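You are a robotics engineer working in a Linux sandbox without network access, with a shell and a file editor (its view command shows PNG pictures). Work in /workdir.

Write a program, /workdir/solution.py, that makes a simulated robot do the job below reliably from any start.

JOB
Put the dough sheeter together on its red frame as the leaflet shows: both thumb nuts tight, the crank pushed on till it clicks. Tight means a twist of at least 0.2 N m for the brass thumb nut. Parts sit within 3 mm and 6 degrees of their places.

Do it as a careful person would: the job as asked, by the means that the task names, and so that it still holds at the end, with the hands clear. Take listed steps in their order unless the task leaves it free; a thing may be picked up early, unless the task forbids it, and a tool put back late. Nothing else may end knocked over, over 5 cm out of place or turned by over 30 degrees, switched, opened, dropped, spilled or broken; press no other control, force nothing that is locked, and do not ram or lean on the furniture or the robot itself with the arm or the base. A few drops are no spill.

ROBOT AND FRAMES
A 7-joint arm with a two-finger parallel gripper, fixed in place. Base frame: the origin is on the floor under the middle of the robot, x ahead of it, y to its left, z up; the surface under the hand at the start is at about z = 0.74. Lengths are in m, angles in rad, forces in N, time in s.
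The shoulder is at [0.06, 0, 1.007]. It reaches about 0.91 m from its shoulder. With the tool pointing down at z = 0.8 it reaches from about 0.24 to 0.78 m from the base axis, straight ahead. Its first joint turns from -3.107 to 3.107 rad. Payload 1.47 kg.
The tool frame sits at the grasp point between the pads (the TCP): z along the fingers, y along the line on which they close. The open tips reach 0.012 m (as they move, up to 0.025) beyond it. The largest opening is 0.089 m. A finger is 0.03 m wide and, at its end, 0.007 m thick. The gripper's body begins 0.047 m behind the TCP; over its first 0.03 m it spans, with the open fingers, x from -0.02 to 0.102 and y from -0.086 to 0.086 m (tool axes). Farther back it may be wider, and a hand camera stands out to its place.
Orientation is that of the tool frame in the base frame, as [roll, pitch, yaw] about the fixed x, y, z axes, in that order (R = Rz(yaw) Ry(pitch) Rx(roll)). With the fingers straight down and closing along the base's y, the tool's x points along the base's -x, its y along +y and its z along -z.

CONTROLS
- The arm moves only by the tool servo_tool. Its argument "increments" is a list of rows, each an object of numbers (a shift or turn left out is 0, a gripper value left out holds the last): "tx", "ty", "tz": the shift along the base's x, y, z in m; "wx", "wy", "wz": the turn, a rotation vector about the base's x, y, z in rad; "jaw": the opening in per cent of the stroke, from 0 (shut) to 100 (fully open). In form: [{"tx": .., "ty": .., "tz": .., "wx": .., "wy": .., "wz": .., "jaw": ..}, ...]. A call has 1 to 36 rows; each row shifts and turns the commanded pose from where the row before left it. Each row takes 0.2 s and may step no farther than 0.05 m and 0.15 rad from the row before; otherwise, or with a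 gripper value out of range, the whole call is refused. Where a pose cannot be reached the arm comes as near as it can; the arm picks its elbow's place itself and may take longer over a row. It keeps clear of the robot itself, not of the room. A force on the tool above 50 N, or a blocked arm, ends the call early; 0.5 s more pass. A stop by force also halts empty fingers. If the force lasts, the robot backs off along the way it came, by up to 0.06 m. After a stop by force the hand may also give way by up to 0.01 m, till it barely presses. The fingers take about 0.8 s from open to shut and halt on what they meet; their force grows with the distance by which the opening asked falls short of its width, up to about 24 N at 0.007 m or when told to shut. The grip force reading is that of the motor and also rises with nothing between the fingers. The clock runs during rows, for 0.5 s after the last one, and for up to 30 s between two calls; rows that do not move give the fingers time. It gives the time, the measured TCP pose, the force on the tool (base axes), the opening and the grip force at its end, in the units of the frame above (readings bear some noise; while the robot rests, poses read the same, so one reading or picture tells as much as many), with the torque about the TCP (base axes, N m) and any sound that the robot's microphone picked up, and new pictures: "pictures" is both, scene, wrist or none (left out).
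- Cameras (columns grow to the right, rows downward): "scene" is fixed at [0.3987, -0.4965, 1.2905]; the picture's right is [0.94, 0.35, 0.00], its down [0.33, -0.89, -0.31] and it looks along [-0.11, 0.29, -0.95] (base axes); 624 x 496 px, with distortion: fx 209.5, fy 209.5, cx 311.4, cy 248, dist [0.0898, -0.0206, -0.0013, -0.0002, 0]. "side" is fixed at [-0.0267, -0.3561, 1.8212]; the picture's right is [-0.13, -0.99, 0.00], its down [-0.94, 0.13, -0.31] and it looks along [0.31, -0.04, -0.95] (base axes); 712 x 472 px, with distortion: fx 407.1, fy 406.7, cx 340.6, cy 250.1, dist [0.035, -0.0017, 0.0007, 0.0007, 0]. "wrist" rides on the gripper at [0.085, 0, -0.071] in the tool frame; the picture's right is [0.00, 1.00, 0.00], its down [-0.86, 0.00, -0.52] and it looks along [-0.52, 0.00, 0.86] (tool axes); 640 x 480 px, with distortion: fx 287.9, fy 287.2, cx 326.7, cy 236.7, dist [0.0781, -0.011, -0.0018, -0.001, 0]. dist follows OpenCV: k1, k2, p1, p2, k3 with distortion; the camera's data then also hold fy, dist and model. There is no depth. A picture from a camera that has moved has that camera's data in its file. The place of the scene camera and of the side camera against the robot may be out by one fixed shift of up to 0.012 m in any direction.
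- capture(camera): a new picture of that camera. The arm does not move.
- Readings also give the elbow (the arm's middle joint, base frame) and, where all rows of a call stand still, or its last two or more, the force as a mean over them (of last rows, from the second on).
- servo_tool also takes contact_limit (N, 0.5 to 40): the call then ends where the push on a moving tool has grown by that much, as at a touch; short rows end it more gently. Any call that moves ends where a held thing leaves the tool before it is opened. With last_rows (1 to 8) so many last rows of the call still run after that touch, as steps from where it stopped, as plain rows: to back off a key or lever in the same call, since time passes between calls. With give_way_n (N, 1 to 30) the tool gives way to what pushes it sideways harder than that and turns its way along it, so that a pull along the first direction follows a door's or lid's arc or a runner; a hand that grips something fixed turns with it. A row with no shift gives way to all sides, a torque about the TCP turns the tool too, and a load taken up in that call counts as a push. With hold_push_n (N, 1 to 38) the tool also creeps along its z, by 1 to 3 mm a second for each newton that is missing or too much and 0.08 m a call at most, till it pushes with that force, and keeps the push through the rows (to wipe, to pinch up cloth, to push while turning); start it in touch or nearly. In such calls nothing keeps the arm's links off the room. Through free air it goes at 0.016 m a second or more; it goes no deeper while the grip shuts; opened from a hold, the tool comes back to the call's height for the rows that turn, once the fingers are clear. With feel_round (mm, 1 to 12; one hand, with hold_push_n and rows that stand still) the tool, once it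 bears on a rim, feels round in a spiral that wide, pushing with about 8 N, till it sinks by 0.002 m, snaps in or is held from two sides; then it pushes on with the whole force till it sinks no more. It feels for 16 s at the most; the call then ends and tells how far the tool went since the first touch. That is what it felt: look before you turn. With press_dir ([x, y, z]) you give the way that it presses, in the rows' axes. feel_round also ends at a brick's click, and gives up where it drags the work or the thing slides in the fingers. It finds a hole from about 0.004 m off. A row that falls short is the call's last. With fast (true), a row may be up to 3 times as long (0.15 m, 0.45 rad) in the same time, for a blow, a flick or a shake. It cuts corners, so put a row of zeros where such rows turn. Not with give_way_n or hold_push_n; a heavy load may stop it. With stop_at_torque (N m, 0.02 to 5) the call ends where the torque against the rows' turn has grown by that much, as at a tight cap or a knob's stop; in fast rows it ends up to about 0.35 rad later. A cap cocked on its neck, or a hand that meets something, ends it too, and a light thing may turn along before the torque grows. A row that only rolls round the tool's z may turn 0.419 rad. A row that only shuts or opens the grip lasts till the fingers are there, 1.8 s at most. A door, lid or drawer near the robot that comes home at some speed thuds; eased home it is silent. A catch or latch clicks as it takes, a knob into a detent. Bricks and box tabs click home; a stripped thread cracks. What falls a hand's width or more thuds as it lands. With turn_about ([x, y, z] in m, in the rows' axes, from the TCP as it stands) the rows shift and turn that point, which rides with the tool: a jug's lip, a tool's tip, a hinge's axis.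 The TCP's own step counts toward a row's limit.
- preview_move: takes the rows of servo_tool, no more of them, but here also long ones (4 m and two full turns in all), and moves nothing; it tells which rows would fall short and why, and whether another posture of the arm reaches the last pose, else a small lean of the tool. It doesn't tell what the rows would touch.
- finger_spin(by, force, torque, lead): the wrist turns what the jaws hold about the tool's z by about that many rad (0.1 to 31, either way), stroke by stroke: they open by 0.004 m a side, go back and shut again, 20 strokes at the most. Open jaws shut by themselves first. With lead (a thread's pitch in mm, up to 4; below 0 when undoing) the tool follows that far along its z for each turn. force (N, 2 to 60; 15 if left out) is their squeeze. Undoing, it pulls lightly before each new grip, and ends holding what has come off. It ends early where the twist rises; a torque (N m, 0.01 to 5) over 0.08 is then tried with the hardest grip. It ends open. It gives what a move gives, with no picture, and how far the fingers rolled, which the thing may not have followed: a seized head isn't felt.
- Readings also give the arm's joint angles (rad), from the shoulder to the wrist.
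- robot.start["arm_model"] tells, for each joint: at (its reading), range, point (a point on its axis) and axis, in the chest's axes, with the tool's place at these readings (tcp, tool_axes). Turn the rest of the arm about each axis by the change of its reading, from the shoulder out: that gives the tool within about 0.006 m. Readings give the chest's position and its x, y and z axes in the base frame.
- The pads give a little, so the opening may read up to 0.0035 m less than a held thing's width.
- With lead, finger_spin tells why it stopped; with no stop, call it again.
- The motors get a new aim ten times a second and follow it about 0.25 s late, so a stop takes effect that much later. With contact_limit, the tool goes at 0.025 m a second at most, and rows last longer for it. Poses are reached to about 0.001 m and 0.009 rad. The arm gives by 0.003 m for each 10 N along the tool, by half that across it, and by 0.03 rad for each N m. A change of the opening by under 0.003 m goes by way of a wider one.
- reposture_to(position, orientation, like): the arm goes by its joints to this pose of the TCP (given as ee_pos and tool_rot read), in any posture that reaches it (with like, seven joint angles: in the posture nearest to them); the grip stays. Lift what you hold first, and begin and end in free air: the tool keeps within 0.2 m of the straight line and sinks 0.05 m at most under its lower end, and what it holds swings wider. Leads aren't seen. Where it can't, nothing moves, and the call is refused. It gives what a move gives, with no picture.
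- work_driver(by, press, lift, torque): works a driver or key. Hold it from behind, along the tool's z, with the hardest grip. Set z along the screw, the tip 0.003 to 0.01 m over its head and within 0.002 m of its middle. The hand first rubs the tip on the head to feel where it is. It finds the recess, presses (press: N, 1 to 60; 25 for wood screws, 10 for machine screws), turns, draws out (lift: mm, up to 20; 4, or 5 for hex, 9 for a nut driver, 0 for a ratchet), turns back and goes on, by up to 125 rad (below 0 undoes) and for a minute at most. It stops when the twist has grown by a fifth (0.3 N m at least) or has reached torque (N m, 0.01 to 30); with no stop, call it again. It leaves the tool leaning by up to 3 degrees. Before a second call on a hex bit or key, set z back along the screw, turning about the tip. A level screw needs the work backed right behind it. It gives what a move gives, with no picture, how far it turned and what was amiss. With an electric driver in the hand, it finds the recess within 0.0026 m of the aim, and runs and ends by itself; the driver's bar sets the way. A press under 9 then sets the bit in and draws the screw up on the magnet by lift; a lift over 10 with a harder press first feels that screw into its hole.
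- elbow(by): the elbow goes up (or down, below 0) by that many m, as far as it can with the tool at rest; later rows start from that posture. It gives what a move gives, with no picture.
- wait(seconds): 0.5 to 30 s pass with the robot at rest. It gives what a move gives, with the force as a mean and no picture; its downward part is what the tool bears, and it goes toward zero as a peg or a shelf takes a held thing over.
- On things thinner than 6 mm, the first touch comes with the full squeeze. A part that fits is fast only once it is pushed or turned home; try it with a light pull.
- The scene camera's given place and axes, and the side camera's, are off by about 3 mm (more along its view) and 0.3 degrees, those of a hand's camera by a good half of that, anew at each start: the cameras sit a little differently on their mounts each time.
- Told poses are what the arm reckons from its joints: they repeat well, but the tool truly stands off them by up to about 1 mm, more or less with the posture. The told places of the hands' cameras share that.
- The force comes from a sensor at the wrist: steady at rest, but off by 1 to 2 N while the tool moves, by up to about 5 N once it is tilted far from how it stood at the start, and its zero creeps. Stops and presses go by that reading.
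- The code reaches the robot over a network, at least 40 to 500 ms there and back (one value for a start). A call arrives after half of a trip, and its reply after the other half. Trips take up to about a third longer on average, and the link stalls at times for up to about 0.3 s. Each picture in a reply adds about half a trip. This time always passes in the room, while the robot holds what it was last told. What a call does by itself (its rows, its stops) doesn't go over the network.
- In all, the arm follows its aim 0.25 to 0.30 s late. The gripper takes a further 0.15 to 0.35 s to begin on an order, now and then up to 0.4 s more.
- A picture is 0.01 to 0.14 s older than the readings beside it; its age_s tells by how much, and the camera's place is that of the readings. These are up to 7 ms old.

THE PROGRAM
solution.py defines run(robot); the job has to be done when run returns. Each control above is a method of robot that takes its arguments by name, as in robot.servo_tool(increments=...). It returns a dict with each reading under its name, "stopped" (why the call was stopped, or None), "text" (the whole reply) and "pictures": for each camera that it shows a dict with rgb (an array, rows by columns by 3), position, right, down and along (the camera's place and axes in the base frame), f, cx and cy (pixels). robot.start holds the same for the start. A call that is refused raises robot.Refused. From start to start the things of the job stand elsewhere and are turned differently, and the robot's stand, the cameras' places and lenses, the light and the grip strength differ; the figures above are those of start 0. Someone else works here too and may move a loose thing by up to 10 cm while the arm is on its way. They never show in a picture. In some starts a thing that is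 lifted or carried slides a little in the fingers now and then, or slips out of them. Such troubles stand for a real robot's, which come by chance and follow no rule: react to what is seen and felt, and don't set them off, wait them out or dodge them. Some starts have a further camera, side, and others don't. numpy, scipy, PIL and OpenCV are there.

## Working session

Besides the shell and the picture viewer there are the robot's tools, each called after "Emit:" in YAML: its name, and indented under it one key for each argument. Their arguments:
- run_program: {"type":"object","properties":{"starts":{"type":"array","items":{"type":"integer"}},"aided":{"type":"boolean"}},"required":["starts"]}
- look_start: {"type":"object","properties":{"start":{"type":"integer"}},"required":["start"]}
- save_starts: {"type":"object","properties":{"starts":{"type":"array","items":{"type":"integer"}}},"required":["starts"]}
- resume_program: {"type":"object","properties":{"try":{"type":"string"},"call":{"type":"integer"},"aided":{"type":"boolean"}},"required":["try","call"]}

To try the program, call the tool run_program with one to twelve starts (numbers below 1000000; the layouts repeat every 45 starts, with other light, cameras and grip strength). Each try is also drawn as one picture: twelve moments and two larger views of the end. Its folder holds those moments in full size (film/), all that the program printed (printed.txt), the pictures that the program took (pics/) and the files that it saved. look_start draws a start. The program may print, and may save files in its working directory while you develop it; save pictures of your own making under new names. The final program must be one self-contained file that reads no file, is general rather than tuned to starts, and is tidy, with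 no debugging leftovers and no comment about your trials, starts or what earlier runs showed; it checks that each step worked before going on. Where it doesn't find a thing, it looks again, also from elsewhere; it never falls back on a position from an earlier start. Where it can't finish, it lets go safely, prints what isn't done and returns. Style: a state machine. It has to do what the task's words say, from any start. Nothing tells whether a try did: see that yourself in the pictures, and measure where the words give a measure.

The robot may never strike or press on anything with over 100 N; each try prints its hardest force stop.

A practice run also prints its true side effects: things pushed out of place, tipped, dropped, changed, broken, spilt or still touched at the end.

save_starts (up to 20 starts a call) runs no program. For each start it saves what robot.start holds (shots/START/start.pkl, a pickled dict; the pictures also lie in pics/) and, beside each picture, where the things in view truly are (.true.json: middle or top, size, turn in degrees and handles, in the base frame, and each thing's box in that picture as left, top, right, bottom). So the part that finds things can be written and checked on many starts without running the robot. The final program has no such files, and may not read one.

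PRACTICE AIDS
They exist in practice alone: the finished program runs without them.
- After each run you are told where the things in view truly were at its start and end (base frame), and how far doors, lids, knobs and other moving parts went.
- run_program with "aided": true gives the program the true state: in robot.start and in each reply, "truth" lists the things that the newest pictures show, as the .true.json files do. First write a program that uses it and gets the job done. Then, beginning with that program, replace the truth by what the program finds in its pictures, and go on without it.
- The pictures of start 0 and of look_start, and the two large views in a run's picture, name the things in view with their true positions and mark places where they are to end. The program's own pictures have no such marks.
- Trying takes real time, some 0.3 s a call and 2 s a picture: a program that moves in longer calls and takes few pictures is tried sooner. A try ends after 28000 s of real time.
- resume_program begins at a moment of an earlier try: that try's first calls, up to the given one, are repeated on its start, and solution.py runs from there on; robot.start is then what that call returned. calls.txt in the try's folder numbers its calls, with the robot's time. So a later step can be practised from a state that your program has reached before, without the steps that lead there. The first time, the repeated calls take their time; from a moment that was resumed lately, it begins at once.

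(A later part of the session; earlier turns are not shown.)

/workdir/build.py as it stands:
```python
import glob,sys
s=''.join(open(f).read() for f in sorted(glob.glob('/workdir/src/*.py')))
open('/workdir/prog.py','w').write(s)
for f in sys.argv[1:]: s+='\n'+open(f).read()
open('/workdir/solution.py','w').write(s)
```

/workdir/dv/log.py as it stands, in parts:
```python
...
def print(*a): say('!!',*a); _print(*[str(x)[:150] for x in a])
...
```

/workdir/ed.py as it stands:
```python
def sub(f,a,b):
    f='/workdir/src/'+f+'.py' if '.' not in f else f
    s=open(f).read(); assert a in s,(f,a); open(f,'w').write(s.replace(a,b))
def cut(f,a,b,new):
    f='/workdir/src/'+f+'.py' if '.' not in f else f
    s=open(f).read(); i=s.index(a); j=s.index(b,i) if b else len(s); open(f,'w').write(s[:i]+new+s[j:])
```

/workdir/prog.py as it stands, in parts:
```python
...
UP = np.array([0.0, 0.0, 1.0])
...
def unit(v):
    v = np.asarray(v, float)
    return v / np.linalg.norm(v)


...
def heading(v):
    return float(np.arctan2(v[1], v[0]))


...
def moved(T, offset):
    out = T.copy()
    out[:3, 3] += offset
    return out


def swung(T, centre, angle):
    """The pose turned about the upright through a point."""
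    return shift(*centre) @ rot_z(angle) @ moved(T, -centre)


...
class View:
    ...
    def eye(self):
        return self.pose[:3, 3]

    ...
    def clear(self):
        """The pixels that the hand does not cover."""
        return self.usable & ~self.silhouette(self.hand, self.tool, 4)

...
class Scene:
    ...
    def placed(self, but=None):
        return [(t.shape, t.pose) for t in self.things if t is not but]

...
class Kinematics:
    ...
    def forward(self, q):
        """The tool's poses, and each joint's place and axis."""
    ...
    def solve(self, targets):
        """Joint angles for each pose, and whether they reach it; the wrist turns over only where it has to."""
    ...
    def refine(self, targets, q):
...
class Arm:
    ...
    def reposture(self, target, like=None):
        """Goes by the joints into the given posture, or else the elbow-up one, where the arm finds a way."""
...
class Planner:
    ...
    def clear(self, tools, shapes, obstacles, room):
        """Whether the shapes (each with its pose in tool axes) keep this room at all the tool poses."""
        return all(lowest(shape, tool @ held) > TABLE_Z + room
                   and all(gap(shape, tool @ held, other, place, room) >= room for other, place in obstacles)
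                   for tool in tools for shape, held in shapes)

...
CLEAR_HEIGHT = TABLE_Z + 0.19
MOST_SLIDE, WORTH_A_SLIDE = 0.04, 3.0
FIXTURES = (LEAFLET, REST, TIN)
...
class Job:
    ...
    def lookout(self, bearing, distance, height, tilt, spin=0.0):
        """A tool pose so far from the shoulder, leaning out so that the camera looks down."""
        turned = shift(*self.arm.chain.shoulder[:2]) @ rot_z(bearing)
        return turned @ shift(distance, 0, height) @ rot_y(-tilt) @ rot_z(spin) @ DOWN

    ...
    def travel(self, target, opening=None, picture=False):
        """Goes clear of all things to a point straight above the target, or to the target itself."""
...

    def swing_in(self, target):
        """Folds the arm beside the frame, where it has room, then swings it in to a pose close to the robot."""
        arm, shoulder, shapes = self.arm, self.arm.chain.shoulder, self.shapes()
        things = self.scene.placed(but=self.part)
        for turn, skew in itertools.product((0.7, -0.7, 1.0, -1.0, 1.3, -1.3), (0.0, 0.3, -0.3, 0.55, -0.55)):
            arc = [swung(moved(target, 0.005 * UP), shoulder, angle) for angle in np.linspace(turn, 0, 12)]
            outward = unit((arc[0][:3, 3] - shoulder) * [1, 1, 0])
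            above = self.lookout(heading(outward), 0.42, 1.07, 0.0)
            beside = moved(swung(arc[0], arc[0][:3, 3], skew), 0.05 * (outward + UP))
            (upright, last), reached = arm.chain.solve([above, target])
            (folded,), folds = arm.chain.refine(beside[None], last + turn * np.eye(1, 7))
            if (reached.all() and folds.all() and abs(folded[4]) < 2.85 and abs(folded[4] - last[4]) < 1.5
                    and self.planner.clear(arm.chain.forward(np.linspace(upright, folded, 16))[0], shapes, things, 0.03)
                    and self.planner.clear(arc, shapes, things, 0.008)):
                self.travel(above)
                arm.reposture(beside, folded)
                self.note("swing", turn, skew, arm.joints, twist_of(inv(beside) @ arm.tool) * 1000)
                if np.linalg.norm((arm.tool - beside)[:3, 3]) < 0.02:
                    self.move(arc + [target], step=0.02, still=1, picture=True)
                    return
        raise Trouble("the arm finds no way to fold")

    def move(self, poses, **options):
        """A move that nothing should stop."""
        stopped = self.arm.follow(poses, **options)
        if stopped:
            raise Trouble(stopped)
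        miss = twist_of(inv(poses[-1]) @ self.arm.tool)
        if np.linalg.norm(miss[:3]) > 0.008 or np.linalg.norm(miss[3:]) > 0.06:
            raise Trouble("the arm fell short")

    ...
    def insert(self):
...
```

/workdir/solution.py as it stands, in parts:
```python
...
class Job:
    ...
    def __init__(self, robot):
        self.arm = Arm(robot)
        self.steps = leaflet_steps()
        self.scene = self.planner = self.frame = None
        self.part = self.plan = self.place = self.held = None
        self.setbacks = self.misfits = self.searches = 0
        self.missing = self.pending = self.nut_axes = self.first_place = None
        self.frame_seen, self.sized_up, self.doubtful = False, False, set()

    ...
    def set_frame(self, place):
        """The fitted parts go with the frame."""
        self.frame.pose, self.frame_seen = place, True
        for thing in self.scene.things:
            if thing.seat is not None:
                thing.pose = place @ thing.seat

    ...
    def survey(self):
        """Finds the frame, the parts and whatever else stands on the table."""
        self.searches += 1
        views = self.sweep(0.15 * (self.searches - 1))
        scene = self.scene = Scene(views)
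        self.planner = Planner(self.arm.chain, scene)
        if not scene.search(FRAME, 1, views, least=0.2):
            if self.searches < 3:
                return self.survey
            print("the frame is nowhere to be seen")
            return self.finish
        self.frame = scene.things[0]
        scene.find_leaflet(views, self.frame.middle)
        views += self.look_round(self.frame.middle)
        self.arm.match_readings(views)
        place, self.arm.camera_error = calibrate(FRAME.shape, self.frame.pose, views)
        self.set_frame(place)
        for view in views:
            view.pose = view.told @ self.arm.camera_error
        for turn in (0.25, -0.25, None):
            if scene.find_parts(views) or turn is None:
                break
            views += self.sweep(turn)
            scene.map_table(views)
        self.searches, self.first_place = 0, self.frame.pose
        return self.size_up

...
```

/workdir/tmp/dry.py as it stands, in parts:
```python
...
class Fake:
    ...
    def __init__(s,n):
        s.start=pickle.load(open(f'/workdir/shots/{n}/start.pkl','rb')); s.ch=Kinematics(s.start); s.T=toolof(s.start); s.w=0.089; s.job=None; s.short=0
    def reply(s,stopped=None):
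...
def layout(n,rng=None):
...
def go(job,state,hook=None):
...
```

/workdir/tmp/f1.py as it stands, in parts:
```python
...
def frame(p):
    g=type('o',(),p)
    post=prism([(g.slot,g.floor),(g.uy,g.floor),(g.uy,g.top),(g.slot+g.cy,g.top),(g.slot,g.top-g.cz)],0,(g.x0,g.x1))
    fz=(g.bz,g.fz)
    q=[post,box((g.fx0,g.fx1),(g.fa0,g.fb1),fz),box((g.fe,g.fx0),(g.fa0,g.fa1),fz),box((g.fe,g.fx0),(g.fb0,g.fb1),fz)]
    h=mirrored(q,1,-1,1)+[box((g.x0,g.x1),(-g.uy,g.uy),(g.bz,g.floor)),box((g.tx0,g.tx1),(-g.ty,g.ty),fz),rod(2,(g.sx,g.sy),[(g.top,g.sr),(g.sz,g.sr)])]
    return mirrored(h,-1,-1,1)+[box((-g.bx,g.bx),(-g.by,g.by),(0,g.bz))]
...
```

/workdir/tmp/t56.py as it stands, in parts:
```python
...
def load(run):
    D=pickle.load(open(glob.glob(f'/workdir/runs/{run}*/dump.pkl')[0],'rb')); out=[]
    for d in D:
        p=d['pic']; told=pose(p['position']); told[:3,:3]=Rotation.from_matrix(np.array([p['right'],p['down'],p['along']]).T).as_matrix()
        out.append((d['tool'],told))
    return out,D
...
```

Emit:
resume_program:
  try: "049_start27"
  call: 27

```text
start 27: the program ran to its end; ended at 400 s after 87 calls; force stops 0; side effects: sheeter crank is still touched; picture: runs/053_start27/film.png
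truly, at the start (base frame, m): sheeter frame middle [0.467, -0.022, 0.81], turned -176.0 degrees; crumb tray middle [0.279, -0.37, 0.749], turned -81.0 degrees; long drive roller middle [0.522, 0.22, 0.763], turned 2.0 degrees; short roller middle [0.593, 0.233, 0.763], turned 2.0 degrees; white bearing block middle [0.302, -0.514, 0.75], turned 84.0 degrees; white bearing block middle [0.373, -0.327, 0.75], turned -91.0 degrees; blue gap block middle [0.366, -0.512, 0.756], turned -131.0 degrees; feed table middle [0.296, 0.141, 0.781], turned 162.0 degrees; white bearing block middle [0.26, -0.138, 0.75], turned 179.0 degrees; white bearing block middle [0.357, -0.428, 0.75], turned -70.0 degrees; blue gap block middle [0.316, -0.264, 0.756], turned -85.0 degrees; feed table middle [0.438, 0.218, 0.781], turned -82.0 degrees; top bridge middle [0.461, -0.351, 0.755], turned 100.0 degrees; brass thumb nut middle [0.271, -0.041, 0.748], turned -164.0 degrees; brass thumb nut middle [0.378, -0.236, 0.748], turned -5.0 degrees; crank middle [0.474, -0.165, 0.771], turned -178.0 degrees
truly, at the end (base frame, m): sheeter frame middle [0.467, -0.022, 0.81], turned -176.0 degrees; crumb tray middle [0.279, -0.37, 0.749], turned -81.0 degrees; long drive roller middle [0.522, 0.22, 0.763], turned 2.0 degrees; short roller middle [0.593, 0.233, 0.763], turned 2.0 degrees; white bearing block middle [0.302, -0.514, 0.75], turned 84.0 degrees; white bearing block middle [0.373, -0.327, 0.75], turned -91.0 degrees; blue gap block middle [0.366, -0.512, 0.756], turned -131.0 degrees; feed table middle [0.296, 0.141, 0.781], turned 162.0 degrees; white bearing block middle [0.26, -0.138, 0.75], turned 179.0 degrees; white bearing block middle [0.357, -0.428, 0.75], turned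 -70.0 degrees; blue gap block middle [0.316, -0.264, 0.756], turned -85.0 degrees; feed table middle [0.438, 0.218, 0.781], turned -82.0 degrees; top bridge middle [0.461, -0.351, 0.755], turned 100.0 degrees; brass thumb nut middle [0.271, -0.041, 0.748], turned -164.0 degrees; brass thumb nut middle [0.378, -0.236, 0.748], turned -5.0 degrees; crank middle [0.41, -0.259, 1.046], turned -35.0 degrees
[-0.15 -0.21 -0.26  2.81 -2.7  -0.25 -0.89] [ True]
crank, carry: stopped in row 7: the held thing left the tool; the commanded pose is now the measured one
crank, carry: stopped in row 8: the held thing left the tool; the commanded pose is now the measured one
[ 0.35 -0.27 -0.48  2.81  2.91 -0.21  0.02] [ True]
cand -0.7 0.3 0 [-0.3  -0.19 -0.76  2.54  3.4  -0.47 -0.95] -> [ 0.78 -1.26 -1.18  2.72  1.78 -1.17  0.8 ]  [ 0.02 -0.69 -0.53  2.17  1.13  2.67] 0.8555860853483185
  back [-0.01 -0.27 -0.72  1.95 -0.17  1.4   0.15] 0.0219
cand -0.7 0.55 1 [-0.34 -0.09 -0.84  2.51  3.64 -0.58 -1.51] -> [ 0.81 -1.45 -1.2   2.67  1.79 -1.29  0.47]  [ 0.39  0.28 -0.25  0.66 -5.84 -2.12] 0.855567647320868
  back [ 0.61 -0.61 -1.08  1.92 -0.54  1.54  0.47] 0.0219
  rep [-0.83 -0.2  -0.    1.96 -0.    1.38  0.  ]
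cand -0.7 0.3 2 [-0.3  -0.19 -0.76  2.54  3.4  -0.47 -0.95] -> [ 0.26 -0.42 -1.05  2.56  2.73 -0.49 -0.16]  [-0.11  1.05 -0.48 -1.28 -2.86 -1.07] 0.8555860853483185
  back [-1.04 -0.2   0.19  1.95  0.04  1.38 -0.04] 0.0219
cand -0.9 0.0 0 [-0.56  0.44  0.01  2.71  0.17 -1.06 -0.  ] -> [-0.36  0.45 -0.21  2.72  0.12 -1.06  0.12]  [-0.74  0.12  0.61  2.64  3.22  5.2 ] 0.8466262517205065
  back [-1.19 -0.22  0.49  1.95  0.11  1.4  -0.1 ] 0.0219
~~~~~~~~~~^^^^^^^^
  File "solution.py", line 2229, in swing_test
    raise SystemError
SystemError

left: [('crank', 1)]
```

```bash
cd /workdir; cat > tmp/e3.py <<'E'
import sys; sys.path.insert(0,'/workdir')
from ed import *
cut('h_job','    def swing_in(self, target):','    def move(self, poses','''    def folds(self, target):
        """Ways to fold the arm beside the frame: the poses down from an upright one, the posture, and the arc in."""
        chain, shapes, things = self.arm.chain, self.shapes(), self.scene.placed(but=self.part)
        for turn, skew in itertools.product((0.7, -0.7, 1.0, -1.0, 1.3, -1.3), (0.0, 0.3, -0.3, 0.55, -0.55)):
            arc = [swung(moved(target, 0.005 * UP), chain.shoulder, angle) for angle in np.linspace(turn, 0, 12)]
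            outward = unit((arc[0][:3, 3] - chain.shoulder) * [1, 1, 0])
            beside = moved(swung(arc[0], arc[0][:3, 3], skew), 0.05 * (outward + UP))
            (upright, last), reached = chain.solve([self.lookout(heading(outward), 0.42, 1.07, 0.0), target])
            (folded,), works = chain.refine(beside[None], last + turn * np.eye(1, 7))
            way = list(chain.forward(np.linspace(upright, folded, 30))[0])
            if (reached.all() and works.all() and abs(folded[4]) < 2.85 and abs(folded[4] - last[4]) < 1.5
                    and self.planner.clear(way[1::2], shapes, things, 0.03)
                    and self.planner.clear(arc, shapes, things, 0.008)):
                yield way, folded, arc

    def swing_in(self, target):
        """Folds the arm where it has room, by its joints or else pose by pose, and swings it in close to the robot."""
        folds = list(itertools.islice(self.folds(target), 3))
        if not folds:
            self.travel(target, picture=True)
            return
        for way, folded, arc in folds:
            self.travel(way[0])
            self.arm.reposture(way[-1], folded)
            if np.linalg.norm((self.arm.tool - way[-1])[:3, 3]) < 0.02:
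                break
        else:
            self.move(way, step=0.04)
        self.note("swing", folded, self.arm.joints)
        self.move(arc + [target], step=0.02, still=1, picture=True)

''')
sub('h_job','self.move(way, step=0.04)','self.move(way, step=0.04, still=1)')
sub('h_job','MOST_SLIDE, WORTH_A_SLIDE = 0.04,','MOST_SLIDE, WORTH_A_SLIDE = 0.044,')
E
python3 tmp/e3.py; python3 build.py; cd tmp; export OMP_NUM_THREADS=1; cat > d32.py <<'E'
from dry import *
import dry
if sys.argv[1]=='r': Fake.reposture_to=lambda s,**k: (_ for _ in ()).throw(KeyError())
for n in map(int,sys.argv[2:]):
    t=time.time(); job=layout(n); print(n,go(job,job.size_up),'short',job.arm.robot.short,f'{time.time()-t:.0f}s',flush=True)
E
python3 d32.py r 27 > a.txt 2>&1 & python3 d32.py n 30 >b.txt 2>&1; wait; cat a.txt b.txt; cd ..; python3 clean.py
```

```text
27 cru3.8/0/0 whi1.8/0/0 whi2.7/20/20 lon1.5/0/12 blu0.7/10/10 blu1.0/10/10 sho0.1/0/0 whi2.4/20/20 whi2.5/20/20 fee1.0/0/0 fee1.2/0/0 top0.3/0/0 thu0.2/10/10 thu1.0/10/10 cra*14.0/30/60 cra6.9/20/20 swing !the sheeter is put together short 0 85s
30 SLID44 cru3.3/0/0 whi1.8/0/0 whi3.1/0/0 lon0.8/10/16 blu0.8/10/10 blu1.9/10/10 sho2.4/16/10 whi2.4/20/20 whi3.3/20/20 fee0.9/0/0 fee1.0/0/0 top1.2/10/10 thu0.4/10/10 thu1.0/10/10 cra7.4/30/60 swing !the sheeter is put together short 0 95s
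2192 lines
```

```bash
cd /workdir; python3 - <<'E'
from ed import *
sub('h_job','self.searches, self.first_place = 0, self.frame.pose','self.searches = 0')
sub('h_job','''        self.frame.pose, self.frame_seen = place, True
''','''        self.frame.pose, self.frame_seen = place, True
        if self.first_place is None:
            self.first_place = place
''')
E
python3 clean.py; python3 -c "
import ast;ast.parse(open('solution.py').read())"; grep -n "note\|\.log\|open(" solution.py | head; grep -n "def size_up" -A14 solution.py; cp solution.py sol_clean_054.py; cp -r src src_bak_054
```

```text
2194 lines
423:        logs = np.log(np.maximum(blur(self.image, 0.8), 0) + 4)
1740:    def size_up(self):
1741-        """Has the frame slid where the arm reaches it badly; the crank goes to the end where the hand has more room."""
1742-        posts, cranks = self.costs_at(self.frame.pose)
1743-        place = self.better_place(posts + min(cranks) - WORTH_A_SLIDE) if self.setbacks < 5 else None
1744-        if place is not None:
1745-            return self.plan_slide(place)
1746-        if cranks[1] < cranks[0]:
1747-            self.frame.pose = self.frame.pose @ HALF_TURN
1748-        self.sized_up = True
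1749-        return self.choose
1750-
1751-    def plan_slide(self, place):
1752-        """Plans to set aside a part that lies in the frame's way, or else the slide itself."""
1753-        frame, planner = self.frame, self.planner
1754-        self.part = (self.in_the_way(place, self.scene.things) + [frame])[0]
```

Emit:
run_program:
  starts: [32,33,34,35,36,37]

```text
start 32: the program ran to its end; ended at 1515 s after 402 calls; force stops 0; side effects: none; picture: runs/054_start32/film.png
truly, at the start (base frame, m): sheeter frame middle [0.381, 0.394, 0.81], turned 46.0 degrees; crumb tray middle [0.64, 0.147, 0.749], turned -156.0 degrees; long drive roller middle [0.256, 0.64, 0.763], turned 41.0 degrees; short roller middle [0.303, 0.696, 0.763], turned 41.0 degrees; white bearing block middle [0.769, 0.405, 0.75], turned 115.0 degrees; white bearing block middle [0.464, 0.21, 0.75], turned -50.0 degrees; blue gap block middle [0.475, 0.078, 0.756], turned -97.0 degrees; feed table middle [0.167, 0.579, 0.781], turned -41.0 degrees; white bearing block middle [0.315, 0.511, 0.75], turned -41.0 degrees; white bearing block middle [0.59, 0.212, 0.75], turned -75.0 degrees; blue gap block middle [0.36, 0.194, 0.756], turned -19.0 degrees; feed table middle [-0.008, 0.668, 0.781], turned 64.0 degrees; top bridge middle [0.605, 0.43, 0.755], turned 129.0 degrees; brass thumb nut middle [0.307, 0.235, 0.748], turned -49.0 degrees; brass thumb nut middle [0.431, 0.116, 0.748], turned 179.0 degrees; crank middle [0.191, 0.355, 0.771], turned -70.0 degrees
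truly, at the end (base frame, m): sheeter frame middle [0.381, 0.394, 0.81], turned 46.0 degrees; crumb tray middle [0.381, 0.395, 0.761], turned -134.0 degrees; long drive roller middle [0.374, 0.387, 0.804], turned -44.0 degrees; short roller middle [0.381, 0.394, 0.835], turned 136.0 degrees; white bearing block middle [0.325, 0.337, 0.794], turned -134.0 degrees; white bearing block middle [0.436, 0.452, 0.845], turned 46.0 degrees; blue gap block middle [0.436, 0.452, 0.82], turned 46.0 degrees; feed table middle [0.344, 0.429, 0.793], turned 46.0 degrees; white bearing block middle [0.437, 0.452, 0.794], turned 46.0 degrees; white bearing block middle [0.325, 0.337, 0.845], turned 46.0 degrees; blue gap block middle [0.326, 0.337, 0.82], turned -134.0 degrees; feed table middle [0.417, 0.36, 0.793], turned 46.0 degrees; top bridge middle [0.381, 0.395, 0.871], turned -134.0 degrees; brass thumb nut middle [0.453, 0.436, 0.872], turned -84.0 degrees; brass thumb nut middle [0.309, 0.353, 0.872], turned -172.0 degrees; crank middle [0.291, 0.302, 0.783], turned 133.0 degrees
blue block, approach: it is not where it was
thumb nut, carry: it left the fingers
thumb nut, approach: it lies otherwise than it seemed
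thumb nut, carry: stopped in row 10: the held thing left the tool; the commanded pose is now the measured one
crank, carry: the arm fell short
crank, carry: the arm fell short
crank, set_down: it did not reach the table
the sheeter is put together

start 33: the program ran to its end; ended at 1350 s after 374 calls; force stops 0; side effects: none; picture: runs/054_start33/film.png
truly, at the start (base frame, m): sheeter frame middle [0.427, 0.081, 0.81], turned -76.0 degrees; crumb tray middle [0.324, -0.364, 0.749], turned -41.0 degrees; long drive roller middle [0.527, 0.409, 0.763], turned 18.0 degrees; short roller middle [0.592, 0.442, 0.763], turned 18.0 degrees; white bearing block middle [0.24, -0.052, 0.75], turned -68.0 degrees; white bearing block middle [0.308, -0.129, 0.75], turned -98.0 degrees; blue gap block middle [0.278, 0.032, 0.756], turned 80.0 degrees; feed table middle [0.32, 0.282, 0.781], turned 28.0 degrees; white bearing block middle [0.347, -0.203, 0.75], turned 140.0 degrees; white bearing block middle [0.394, -0.149, 0.75], turned -94.0 degrees; blue gap block middle [0.286, -0.215, 0.756], turned -95.0 degrees; feed table middle [0.389, 0.466, 0.781], turned -127.0 degrees; top bridge middle [0.551, -0.291, 0.755], turned 64.0 degrees; brass thumb nut middle [0.614, -0.091, 0.748], turned -180.0 degrees; brass thumb nut middle [0.469, -0.104, 0.748], turned 12.0 degrees; crank middle [0.592, 0.032, 0.771], turned -111.0 degrees
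truly, at the end (base frame, m): sheeter frame middle [0.427, 0.081, 0.81], turned -76.0 degrees; crumb tray middle [0.428, 0.081, 0.761], turned -76.0 degrees; long drive roller middle [0.424, 0.09, 0.804], turned -165.0 degrees; short roller middle [0.427, 0.081, 0.835], turned -165.0 degrees; white bearing block middle [0.447, 0.003, 0.794], turned -76.0 degrees; white bearing block middle [0.447, 0.003, 0.845], turned -76.0 degrees; blue gap block middle [0.447, 0.003, 0.82], turned 104.0 degrees; feed table middle [0.475, 0.093, 0.793], turned -75.0 degrees; white bearing block middle [0.407, 0.159, 0.794], turned 105.0 degrees; white bearing block middle [0.407, 0.158, 0.845], turned -75.0 degrees; blue gap block middle [0.407, 0.158, 0.82], turned -75.0 degrees; feed table middle [0.379, 0.069, 0.793], turned 104.0 degrees; top bridge middle [0.426, 0.081, 0.871], turned 104.0 degrees; brass thumb nut middle [0.429, 0.164, 0.872], turned -144.0 degrees; brass thumb nut middle [0.424, -0.002, 0.872], turned 10.0 degrees; crank middle [0.394, 0.206, 0.783], turned 14.0 degrees
crank, carry: stopped in row 14: the held thing left the tool; the commanded pose is now the measured one
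crank, grasp: stopped in row 7: the held thing left the tool; the commanded pose is now the measured one
the sheeter is put together

start 34: the program ran to its end; ended at 1229 s after 332 calls; force stops 0; side effects: none; picture: runs/054_start34/film.png
truly, at the start (base frame, m): sheeter frame middle [0.713, 0.036, 0.81], turned -80.0 degrees; crumb tray middle [0.484, -0.194, 0.749], turned -85.0 degrees; long drive roller middle [0.66, 0.334, 0.763], turned 2.0 degrees; short roller middle [0.731, 0.347, 0.763], turned 2.0 degrees; white bearing block middle [0.743, -0.129, 0.75], turned -152.0 degrees; white bearing block middle [0.533, -0.313, 0.75], turned -121.0 degrees; blue gap block middle [0.57, 0.056, 0.756], turned 178.0 degrees; feed table middle [0.477, 0.303, 0.781], turned 86.0 degrees; white bearing block middle [0.541, -0.067, 0.75], turned 66.0 degrees; white bearing block middle [0.61, -0.26, 0.75], turned -73.0 degrees; blue gap block middle [0.407, -0.327, 0.756], turned -20.0 degrees; feed table middle [0.572, 0.416, 0.781], turned -99.0 degrees; top bridge middle [0.709, -0.471, 0.755], turned -157.0 degrees; brass thumb nut middle [0.451, -0.395, 0.748], turned 137.0 degrees; brass thumb nut middle [0.549, -0.189, 0.748], turned -166.0 degrees; crank middle [0.489, 0.143, 0.771], turned -135.0 degrees
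truly, at the end (base frame, m): sheeter frame middle [0.713, 0.036, 0.81], turned -80.0 degrees; crumb tray middle [0.714, 0.035, 0.761], turned -80.0 degrees; long drive roller middle [0.713, 0.045, 0.804], turned -170.0 degrees; short roller middle [0.713, 0.037, 0.835], turned 10.0 degrees; white bearing block middle [0.728, -0.044, 0.794], turned -80.0 degrees; white bearing block middle [0.7, 0.115, 0.845], turned -80.0 degrees; blue gap block middle [0.7, 0.115, 0.82], turned 100.0 degrees; feed table middle [0.665, 0.027, 0.793], turned 100.0 degrees; white bearing block middle [0.7, 0.115, 0.794], turned 100.0 degrees; white bearing block middle [0.728, -0.044, 0.845], turned -80.0 degrees; blue gap block middle [0.728, -0.044, 0.82], turned 100.0 degrees; feed table middle [0.763, 0.045, 0.793], turned -80.0 degrees; top bridge middle [0.713, 0.037, 0.871], turned 100.0 degrees; brass thumb nut middle [0.705, -0.047, 0.872], turned -176.0 degrees; brass thumb nut middle [0.722, 0.118, 0.872], turned -156.0 degrees; crank middle [0.692, 0.163, 0.783], turned -164.0 degrees
the sheeter is put together

start 35: the program ran to its end; ended at 1285 s after 304 calls; force stops 0; side effects: none; picture: runs/054_start35/film.png
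truly, at the start (base frame, m): sheeter frame middle [0.457, 0.074, 0.81], turned -64.0 degrees; crumb tray middle [0.467, -0.16, 0.749], turned -98.0 degrees; long drive roller middle [0.6, 0.379, 0.763], turned -11.0 degrees; short roller middle [0.672, 0.376, 0.763], turned -11.0 degrees; white bearing block middle [0.701, -0.047, 0.75], turned 176.0 degrees; white bearing block middle [0.547, -0.113, 0.75], turned -86.0 degrees; blue gap block middle [0.358, -0.285, 0.756], turned 12.0 degrees; feed table middle [0.484, 0.314, 0.781], turned 62.0 degrees; white bearing block middle [0.418, -0.42, 0.75], turned 96.0 degrees; white bearing block middle [0.419, -0.333, 0.75], turned -105.0 degrees; blue gap block middle [0.679, -0.408, 0.756], turned -85.0 degrees; feed table middle [0.378, 0.462, 0.781], turned -38.0 degrees; top bridge middle [0.605, -0.236, 0.755], turned 172.0 degrees; brass thumb nut middle [0.659, -0.111, 0.748], turned 65.0 degrees; brass thumb nut middle [0.624, -0.015, 0.748], turned -41.0 degrees; crank middle [0.547, -0.374, 0.771], turned 69.0 degrees
truly, at the end (base frame, m): sheeter frame middle [0.456, 0.074, 0.81], turned -64.0 degrees; crumb tray middle [0.457, 0.074, 0.761], turned -64.0 degrees; long drive roller middle [0.461, 0.065, 0.804], turned -154.0 degrees; short roller middle [0.457, 0.075, 0.835], turned -154.0 degrees; white bearing block middle [0.421, 0.146, 0.794], turned 116.0 degrees; white bearing block middle [0.421, 0.146, 0.845], turned -64.0 degrees; blue gap block middle [0.492, 0.002, 0.82], turned 116.0 degrees; feed table middle [0.411, 0.052, 0.793], turned 116.0 degrees; white bearing block middle [0.492, 0.001, 0.794], turned 116.0 degrees; white bearing block middle [0.491, 0.002, 0.845], turned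 -64.0 degrees; blue gap block middle [0.421, 0.146, 0.82], turned 116.0 degrees; feed table middle [0.502, 0.096, 0.793], turned -64.0 degrees; top bridge middle [0.456, 0.074, 0.871], turned 116.0 degrees; brass thumb nut middle [0.442, 0.156, 0.872], turned 66.0 degrees; brass thumb nut middle [0.471, -0.008, 0.872], turned -65.0 degrees; crank middle [0.514, -0.042, 0.783], turned 28.0 degrees
blue block, approach: it is not where it was
the sheeter is put together

start 36: the program ran to its end; ended at 470 s after 141 calls; force stops 0; side effects: none; picture: runs/054_start36/film.png
truly, at the start (base frame, m): sheeter frame middle [0.651, 0.087, 0.81], turned -4.0 degrees; crumb tray middle [0.452, 0.141, 0.749], turned 163.0 degrees; long drive roller middle [0.525, 0.411, 0.763], turned -6.0 degrees; short roller middle [0.598, 0.415, 0.763], turned -6.0 degrees; white bearing block middle [0.507, -0.147, 0.75], turned -39.0 degrees; white bearing block middle [0.548, -0.194, 0.75], turned -90.0 degrees; blue gap block middle [0.553, -0.05, 0.756], turned -154.0 degrees; feed table middle [0.412, 0.239, 0.781], turned -2.0 degrees; white bearing block middle [0.733, -0.07, 0.75], turned 111.0 degrees; white bearing block middle [0.611, -0.189, 0.75], turned -76.0 degrees; blue gap block middle [0.502, -0.381, 0.756], turned -141.0 degrees; feed table middle [0.4, 0.431, 0.781], turned -117.0 degrees; top bridge middle [0.683, -0.32, 0.755], turned -24.0 degrees; brass thumb nut middle [0.462, -0.036, 0.748], turned 7.0 degrees; brass thumb nut middle [0.437, -0.249, 0.748], turned 24.0 degrees; crank middle [0.621, -0.096, 0.771], turned -102.0 degrees
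truly, at the end (base frame, m): sheeter frame middle [0.651, 0.087, 0.81], turned -4.0 degrees; crumb tray middle [0.651, 0.09, 0.765], turned 176.0 degrees; long drive roller middle [0.525, 0.411, 0.763], turned -6.0 degrees; short roller middle [0.598, 0.415, 0.763], turned -6.0 degrees; white bearing block middle [0.507, -0.147, 0.75], turned -39.0 degrees; white bearing block middle [0.548, -0.194, 0.75], turned -90.0 degrees; blue gap block middle [0.553, -0.05, 0.756], turned -154.0 degrees; feed table middle [0.412, 0.239, 0.781], turned -2.0 degrees; white bearing block middle [0.733, -0.07, 0.75], turned 111.0 degrees; white bearing block middle [0.611, -0.189, 0.75], turned -76.0 degrees; blue gap block middle [0.532, -0.335, 0.756], turned -123.0 degrees; feed table middle [0.4, 0.431, 0.781], turned -117.0 degrees; top bridge middle [0.683, -0.32, 0.755], turned -24.0 degrees; brass thumb nut middle [0.462, -0.036, 0.748], turned 7.0 degrees; brass thumb nut middle [0.437, -0.249, 0.748], turned 24.0 degrees; crank middle [0.633, -0.077, 0.771], turned -97.0 degrees
crumb tray, align: stopped in row 22: the force on the tool changed by as much as was asked; the commanded pose now lies on the row's line, as far along as the tool got
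crumb tray, align: stopped in row 1: the held thing left the tool; the commanded pose is now the measured one
crumb tray, grasp: the fingers did not close on the part
crumb tray, grasp: the fingers did not close on the part
crumb tray, approach: it lies otherwise than it seemed
crumb tray, choose: the hand finds no way to take it
crumb tray, choose: the hand finds no way to take it
crumb tray, choose: the hand finds no way to take it
crumb tray, grasp: the fingers did not close on the part
crumb tray, grasp: the fingers did not close on the part
not done: 1 x crumb tray, 2 x white block, 1 x long drive roller, 2 x blue block, 1 x short roller, 2 x white block, 2 x feed table, 1 x top bridge, 2 x thumb nut, 1 x crank

start 37: the program ran to its end; ended at 1562 s after 386 calls; force stops 0; side effects: none; picture: runs/054_start37/film.png
truly, at the start (base frame, m): sheeter frame middle [0.547, 0.02, 0.81], turned -110.0 degrees; crumb tray middle [0.307, -0.245, 0.749], turned -78.0 degrees; long drive roller middle [0.386, 0.276, 0.763], turned 12.0 degrees; short roller middle [0.454, 0.303, 0.763], turned 12.0 degrees; white bearing block middle [0.441, -0.19, 0.75], turned -54.0 degrees; white bearing block middle [0.372, -0.19, 0.75], turned -119.0 degrees; blue gap block middle [0.308, -0.133, 0.756], turned -116.0 degrees; feed table middle [0.365, 0.069, 0.781], turned -105.0 degrees; white bearing block middle [0.369, -0.125, 0.75], turned 89.0 degrees; white bearing block middle [0.431, -0.331, 0.75], turned -96.0 degrees; blue gap block middle [0.413, -0.41, 0.756], turned 176.0 degrees; feed table middle [0.425, 0.483, 0.781], turned 36.0 degrees; top bridge middle [0.585, -0.35, 0.755], turned -23.0 degrees; brass thumb nut middle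 [0.584, -0.177, 0.748], turned 71.0 degrees; brass thumb nut middle [0.372, -0.241, 0.748], turned 161.0 degrees; crank middle [0.446, -0.482, 0.771], turned -63.0 degrees
truly, at the end (base frame, m): sheeter frame middle [0.547, 0.02, 0.81], turned -110.0 degrees; crumb tray middle [0.548, 0.02, 0.761], turned 70.0 degrees; long drive roller middle [0.544, 0.011, 0.804], turned -21.0 degrees; short roller middle [0.548, 0.021, 0.835], turned -20.0 degrees; white bearing block middle [0.519, -0.056, 0.794], turned -111.0 degrees; white bearing block middle [0.52, -0.055, 0.845], turned -111.0 degrees; blue gap block middle [0.575, 0.095, 0.82], turned -110.0 degrees; feed table middle [0.501, 0.037, 0.793], turned -111.0 degrees; white bearing block middle [0.575, 0.095, 0.794], turned 70.0 degrees; white bearing block middle [0.575, 0.095, 0.845], turned -110.0 degrees; blue gap block middle [0.52, -0.055, 0.82], turned -110.0 degrees; feed table middle [0.594, 0.002, 0.793], turned 70.0 degrees; top bridge middle [0.547, 0.02, 0.871], turned 70.0 degrees; brass thumb nut middle [0.498, -0.047, 0.872], turned 32.0 degrees; brass thumb nut middle [0.596, 0.087, 0.872], turned -172.0 degrees; crank middle [0.502, -0.101, 0.783], turned 155.0 degrees
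feed table, carry: stopped in row 22: the held thing left the tool; the commanded pose is now the measured one
thumb nut, grasp: stopped in row 7: the held thing left the tool; the commanded pose is now the measured one
the sheeter is put together
```

```bash
cd /workdir; ls runs/054_start36 runs/054_start36/pics | head -70 | tr '\n' ' '; sed -n 24,62p runs/054_start36/calls.txt | tr '\n' ';'; cat runs/054_start36/printed.txt | cut -c1-100 | head -3
```

```text
runs/054_start36: calls.txt film film.png pics printed.txt solution.py  runs/054_start36/pics: 000_scene.json 000_scene.png 000_side.json 000_side.png 000_wrist.json 000_wrist.png 003_wrist.json 003_wrist.png 006_wrist.json 006_wrist.png 008_wrist.json 008_wrist.png 011_wrist.json 011_wrist.png 014_wrist.json 014_wrist.png 016_wrist.json 016_wrist.png 019_wrist.json 019_wrist.png 021_wrist.json 021_wrist.png 024_wrist.json 024_wrist.png 026_wrist.json 026_wrist.png 029_wrist.json 029_wrist.png 031_wrist.json 031_wrist.png 033_wrist.json 033_wrist.png 034_wrist.json 034_wrist.png 038_wrist.json 038_wrist.png 043_wrist.json 043_wrist.png 044_wrist.json 044_wrist.png 054_wrist.json 054_wrist.png 059_wrist.json 059_wrist.png 060_wrist.json 060_wrist.png 062_wrist.json 062_wrist.png 066_wrist.json 066_wrist.png 067_wrist.json 067_wrist.png 077_wrist.json 077_wrist.png 082_wrist.json 082_wrist.png 083_wrist.json 083_wrist.png 085_wrist.json 085_wrist.png 088_wrist.json 24 37.0 s reposture_to;25 52.3 s servo_tool;26 56.5 s servo_tool;27 60.6 s servo_tool;28 96.3 s servo_tool;29 97.8 s servo_tool;30 99.5 s servo_tool;31 101.5 s servo_tool;32 103.5 s servo_tool;33 105.5 s servo_tool;34 112.7 s servo_tool;35 117.2 s servo_tool;36 118.5 s servo_tool;37 119.7 s servo_tool;38 121.5 s servo_tool;39 123.6 s servo_tool;40 126.7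 s servo_tool;41 127.7 s servo_tool;42 130.8 s servo_tool;43 132.6 s servo_tool;44 133.8 s servo_tool;45 135.9 s servo_tool;46 141.4 s servo_tool;47 150.7 s servo_tool;48 151.6 s servo_tool;49 153.8 s servo_tool;50 154.8 s servo_tool;51 161.8 s servo_tool;52 167.3 s servo_tool;53 168.5 s servo_tool;54 169.8 s servo_tool;55 171.8 s servo_tool;56 173.6 s servo_tool;57 176.8 s servo_tool;58 177.8 s elbow;59 178.9 s servo_tool;60 181.2 s servo_tool;61 183.0 s servo_tool;62 185.0 s servo_tool;crumb tray, align: stopped in row 22: the force on the tool changed by as much as was asked; the com
crumb tray, align: stopped in row 1: the held thing left the tool; the commanded pose is now the mea
crumb tray, grasp: the fingers did not close on the part
```

View /workdir/runs/054_start36/film.png

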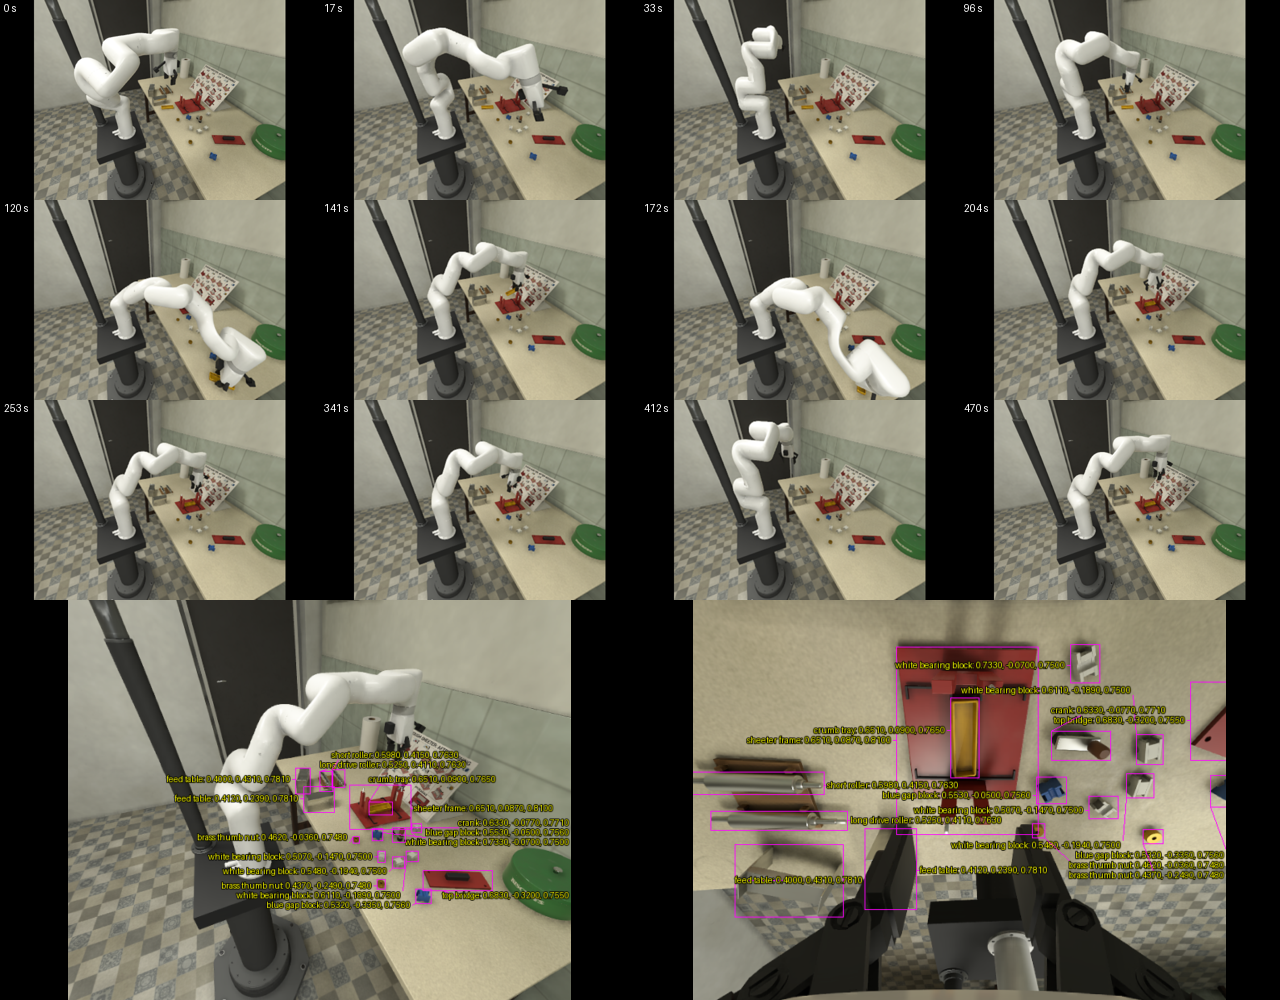

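```bash
cd /workdir; ls runs/054_start36/pics/*wrist.png | sed 's/.*\///;s/_wrist.png//' | tr '\n' ' '; python3 - <<'E'
import cv2,numpy as np,json,glob
fs=sorted(glob.glob('runs/054_start36/pics/*_wrist.png'))
fs=[f for f in fs if int(f.split('/')[-1][:3])>=31][:20]
ims=[]
for f in fs:
    im=cv2.resize(cv2.imread(f),(400,300)); j=json.load(open(f.replace('.png','.json')))
    cv2.putText(im,f.split('/')[-1][:3],(5,20),0,0.7,(0,255,255),2); ims.append(im); print(f[-13:],np.round(j.get('position',[0]),3),np.round(j.get('along',[0]),2))
while len(ims)%4: ims.append(ims[0]*0)
cv2.imwrite('tmp/m36.png',np.vstack([np.hstack(ims[i:i+4]) for i in range(0,len(ims),4)]))
E
```

```text
000 003 006 008 011 014 016 019 021 024 026 029 031 033 034 038 043 044 054 059 060 062 066 067 077 082 083 085 088 090 091 093 096 104 114 119 120 121 126 128 130 132 134 137 139 141 143 145 147 154 155 156 159 166 031_wrist.png [0.637 0.004 1.02 ] [ 0.09  0.51 -0.85]
033_wrist.png [0.736 0.101 1.02 ] [-0.51 -0.08 -0.86]
034_wrist.png [0.613 0.162 1.021] [ 0.24 -0.46 -0.86]
038_wrist.png [0.534 0.116 0.873] [-0.63  0.2  -0.75]
043_wrist.png [0.533 0.116 0.864] [-0.63  0.19 -0.76]
044_wrist.png [ 0.514 -0.551  0.866] [-0.46  0.47 -0.76]
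054_wrist.png [ 0.535 -0.571  0.885] [-0.37  0.36 -0.86]
059_wrist.png [ 0.535 -0.572  0.879] [-0.37  0.36 -0.86]
060_wrist.png [0.766 0.079 1.007] [-0.51  0.04 -0.86]
062_wrist.png [0.79  0.078 0.886] [-0.72  0.05 -0.69]
066_wrist.png [0.788 0.077 0.975] [-0.72  0.05 -0.69]
067_wrist.png [ 0.356 -0.594  0.876] [ 0.55  0.56 -0.62]
077_wrist.png [ 0.374 -0.572  0.886] [ 0.36  0.36 -0.86]
082_wrist.png [ 0.374 -0.571  0.878] [ 0.37  0.37 -0.86]
083_wrist.png [0.764 0.08  1.007] [-0.51  0.04 -0.86]
085_wrist.png [0.765 0.08  1.007] [-0.51  0.04 -0.86]
088_wrist.png [0.636 0.004 1.001] [ 0.1   0.51 -0.86]
090_wrist.png [0.736 0.101 1.001] [-0.51 -0.08 -0.86]
091_wrist.png [0.612 0.163 1.   ] [ 0.24 -0.46 -0.86]
093_wrist.png [0.613 0.163 1.   ] [ 0.24 -0.46 -0.86]
```

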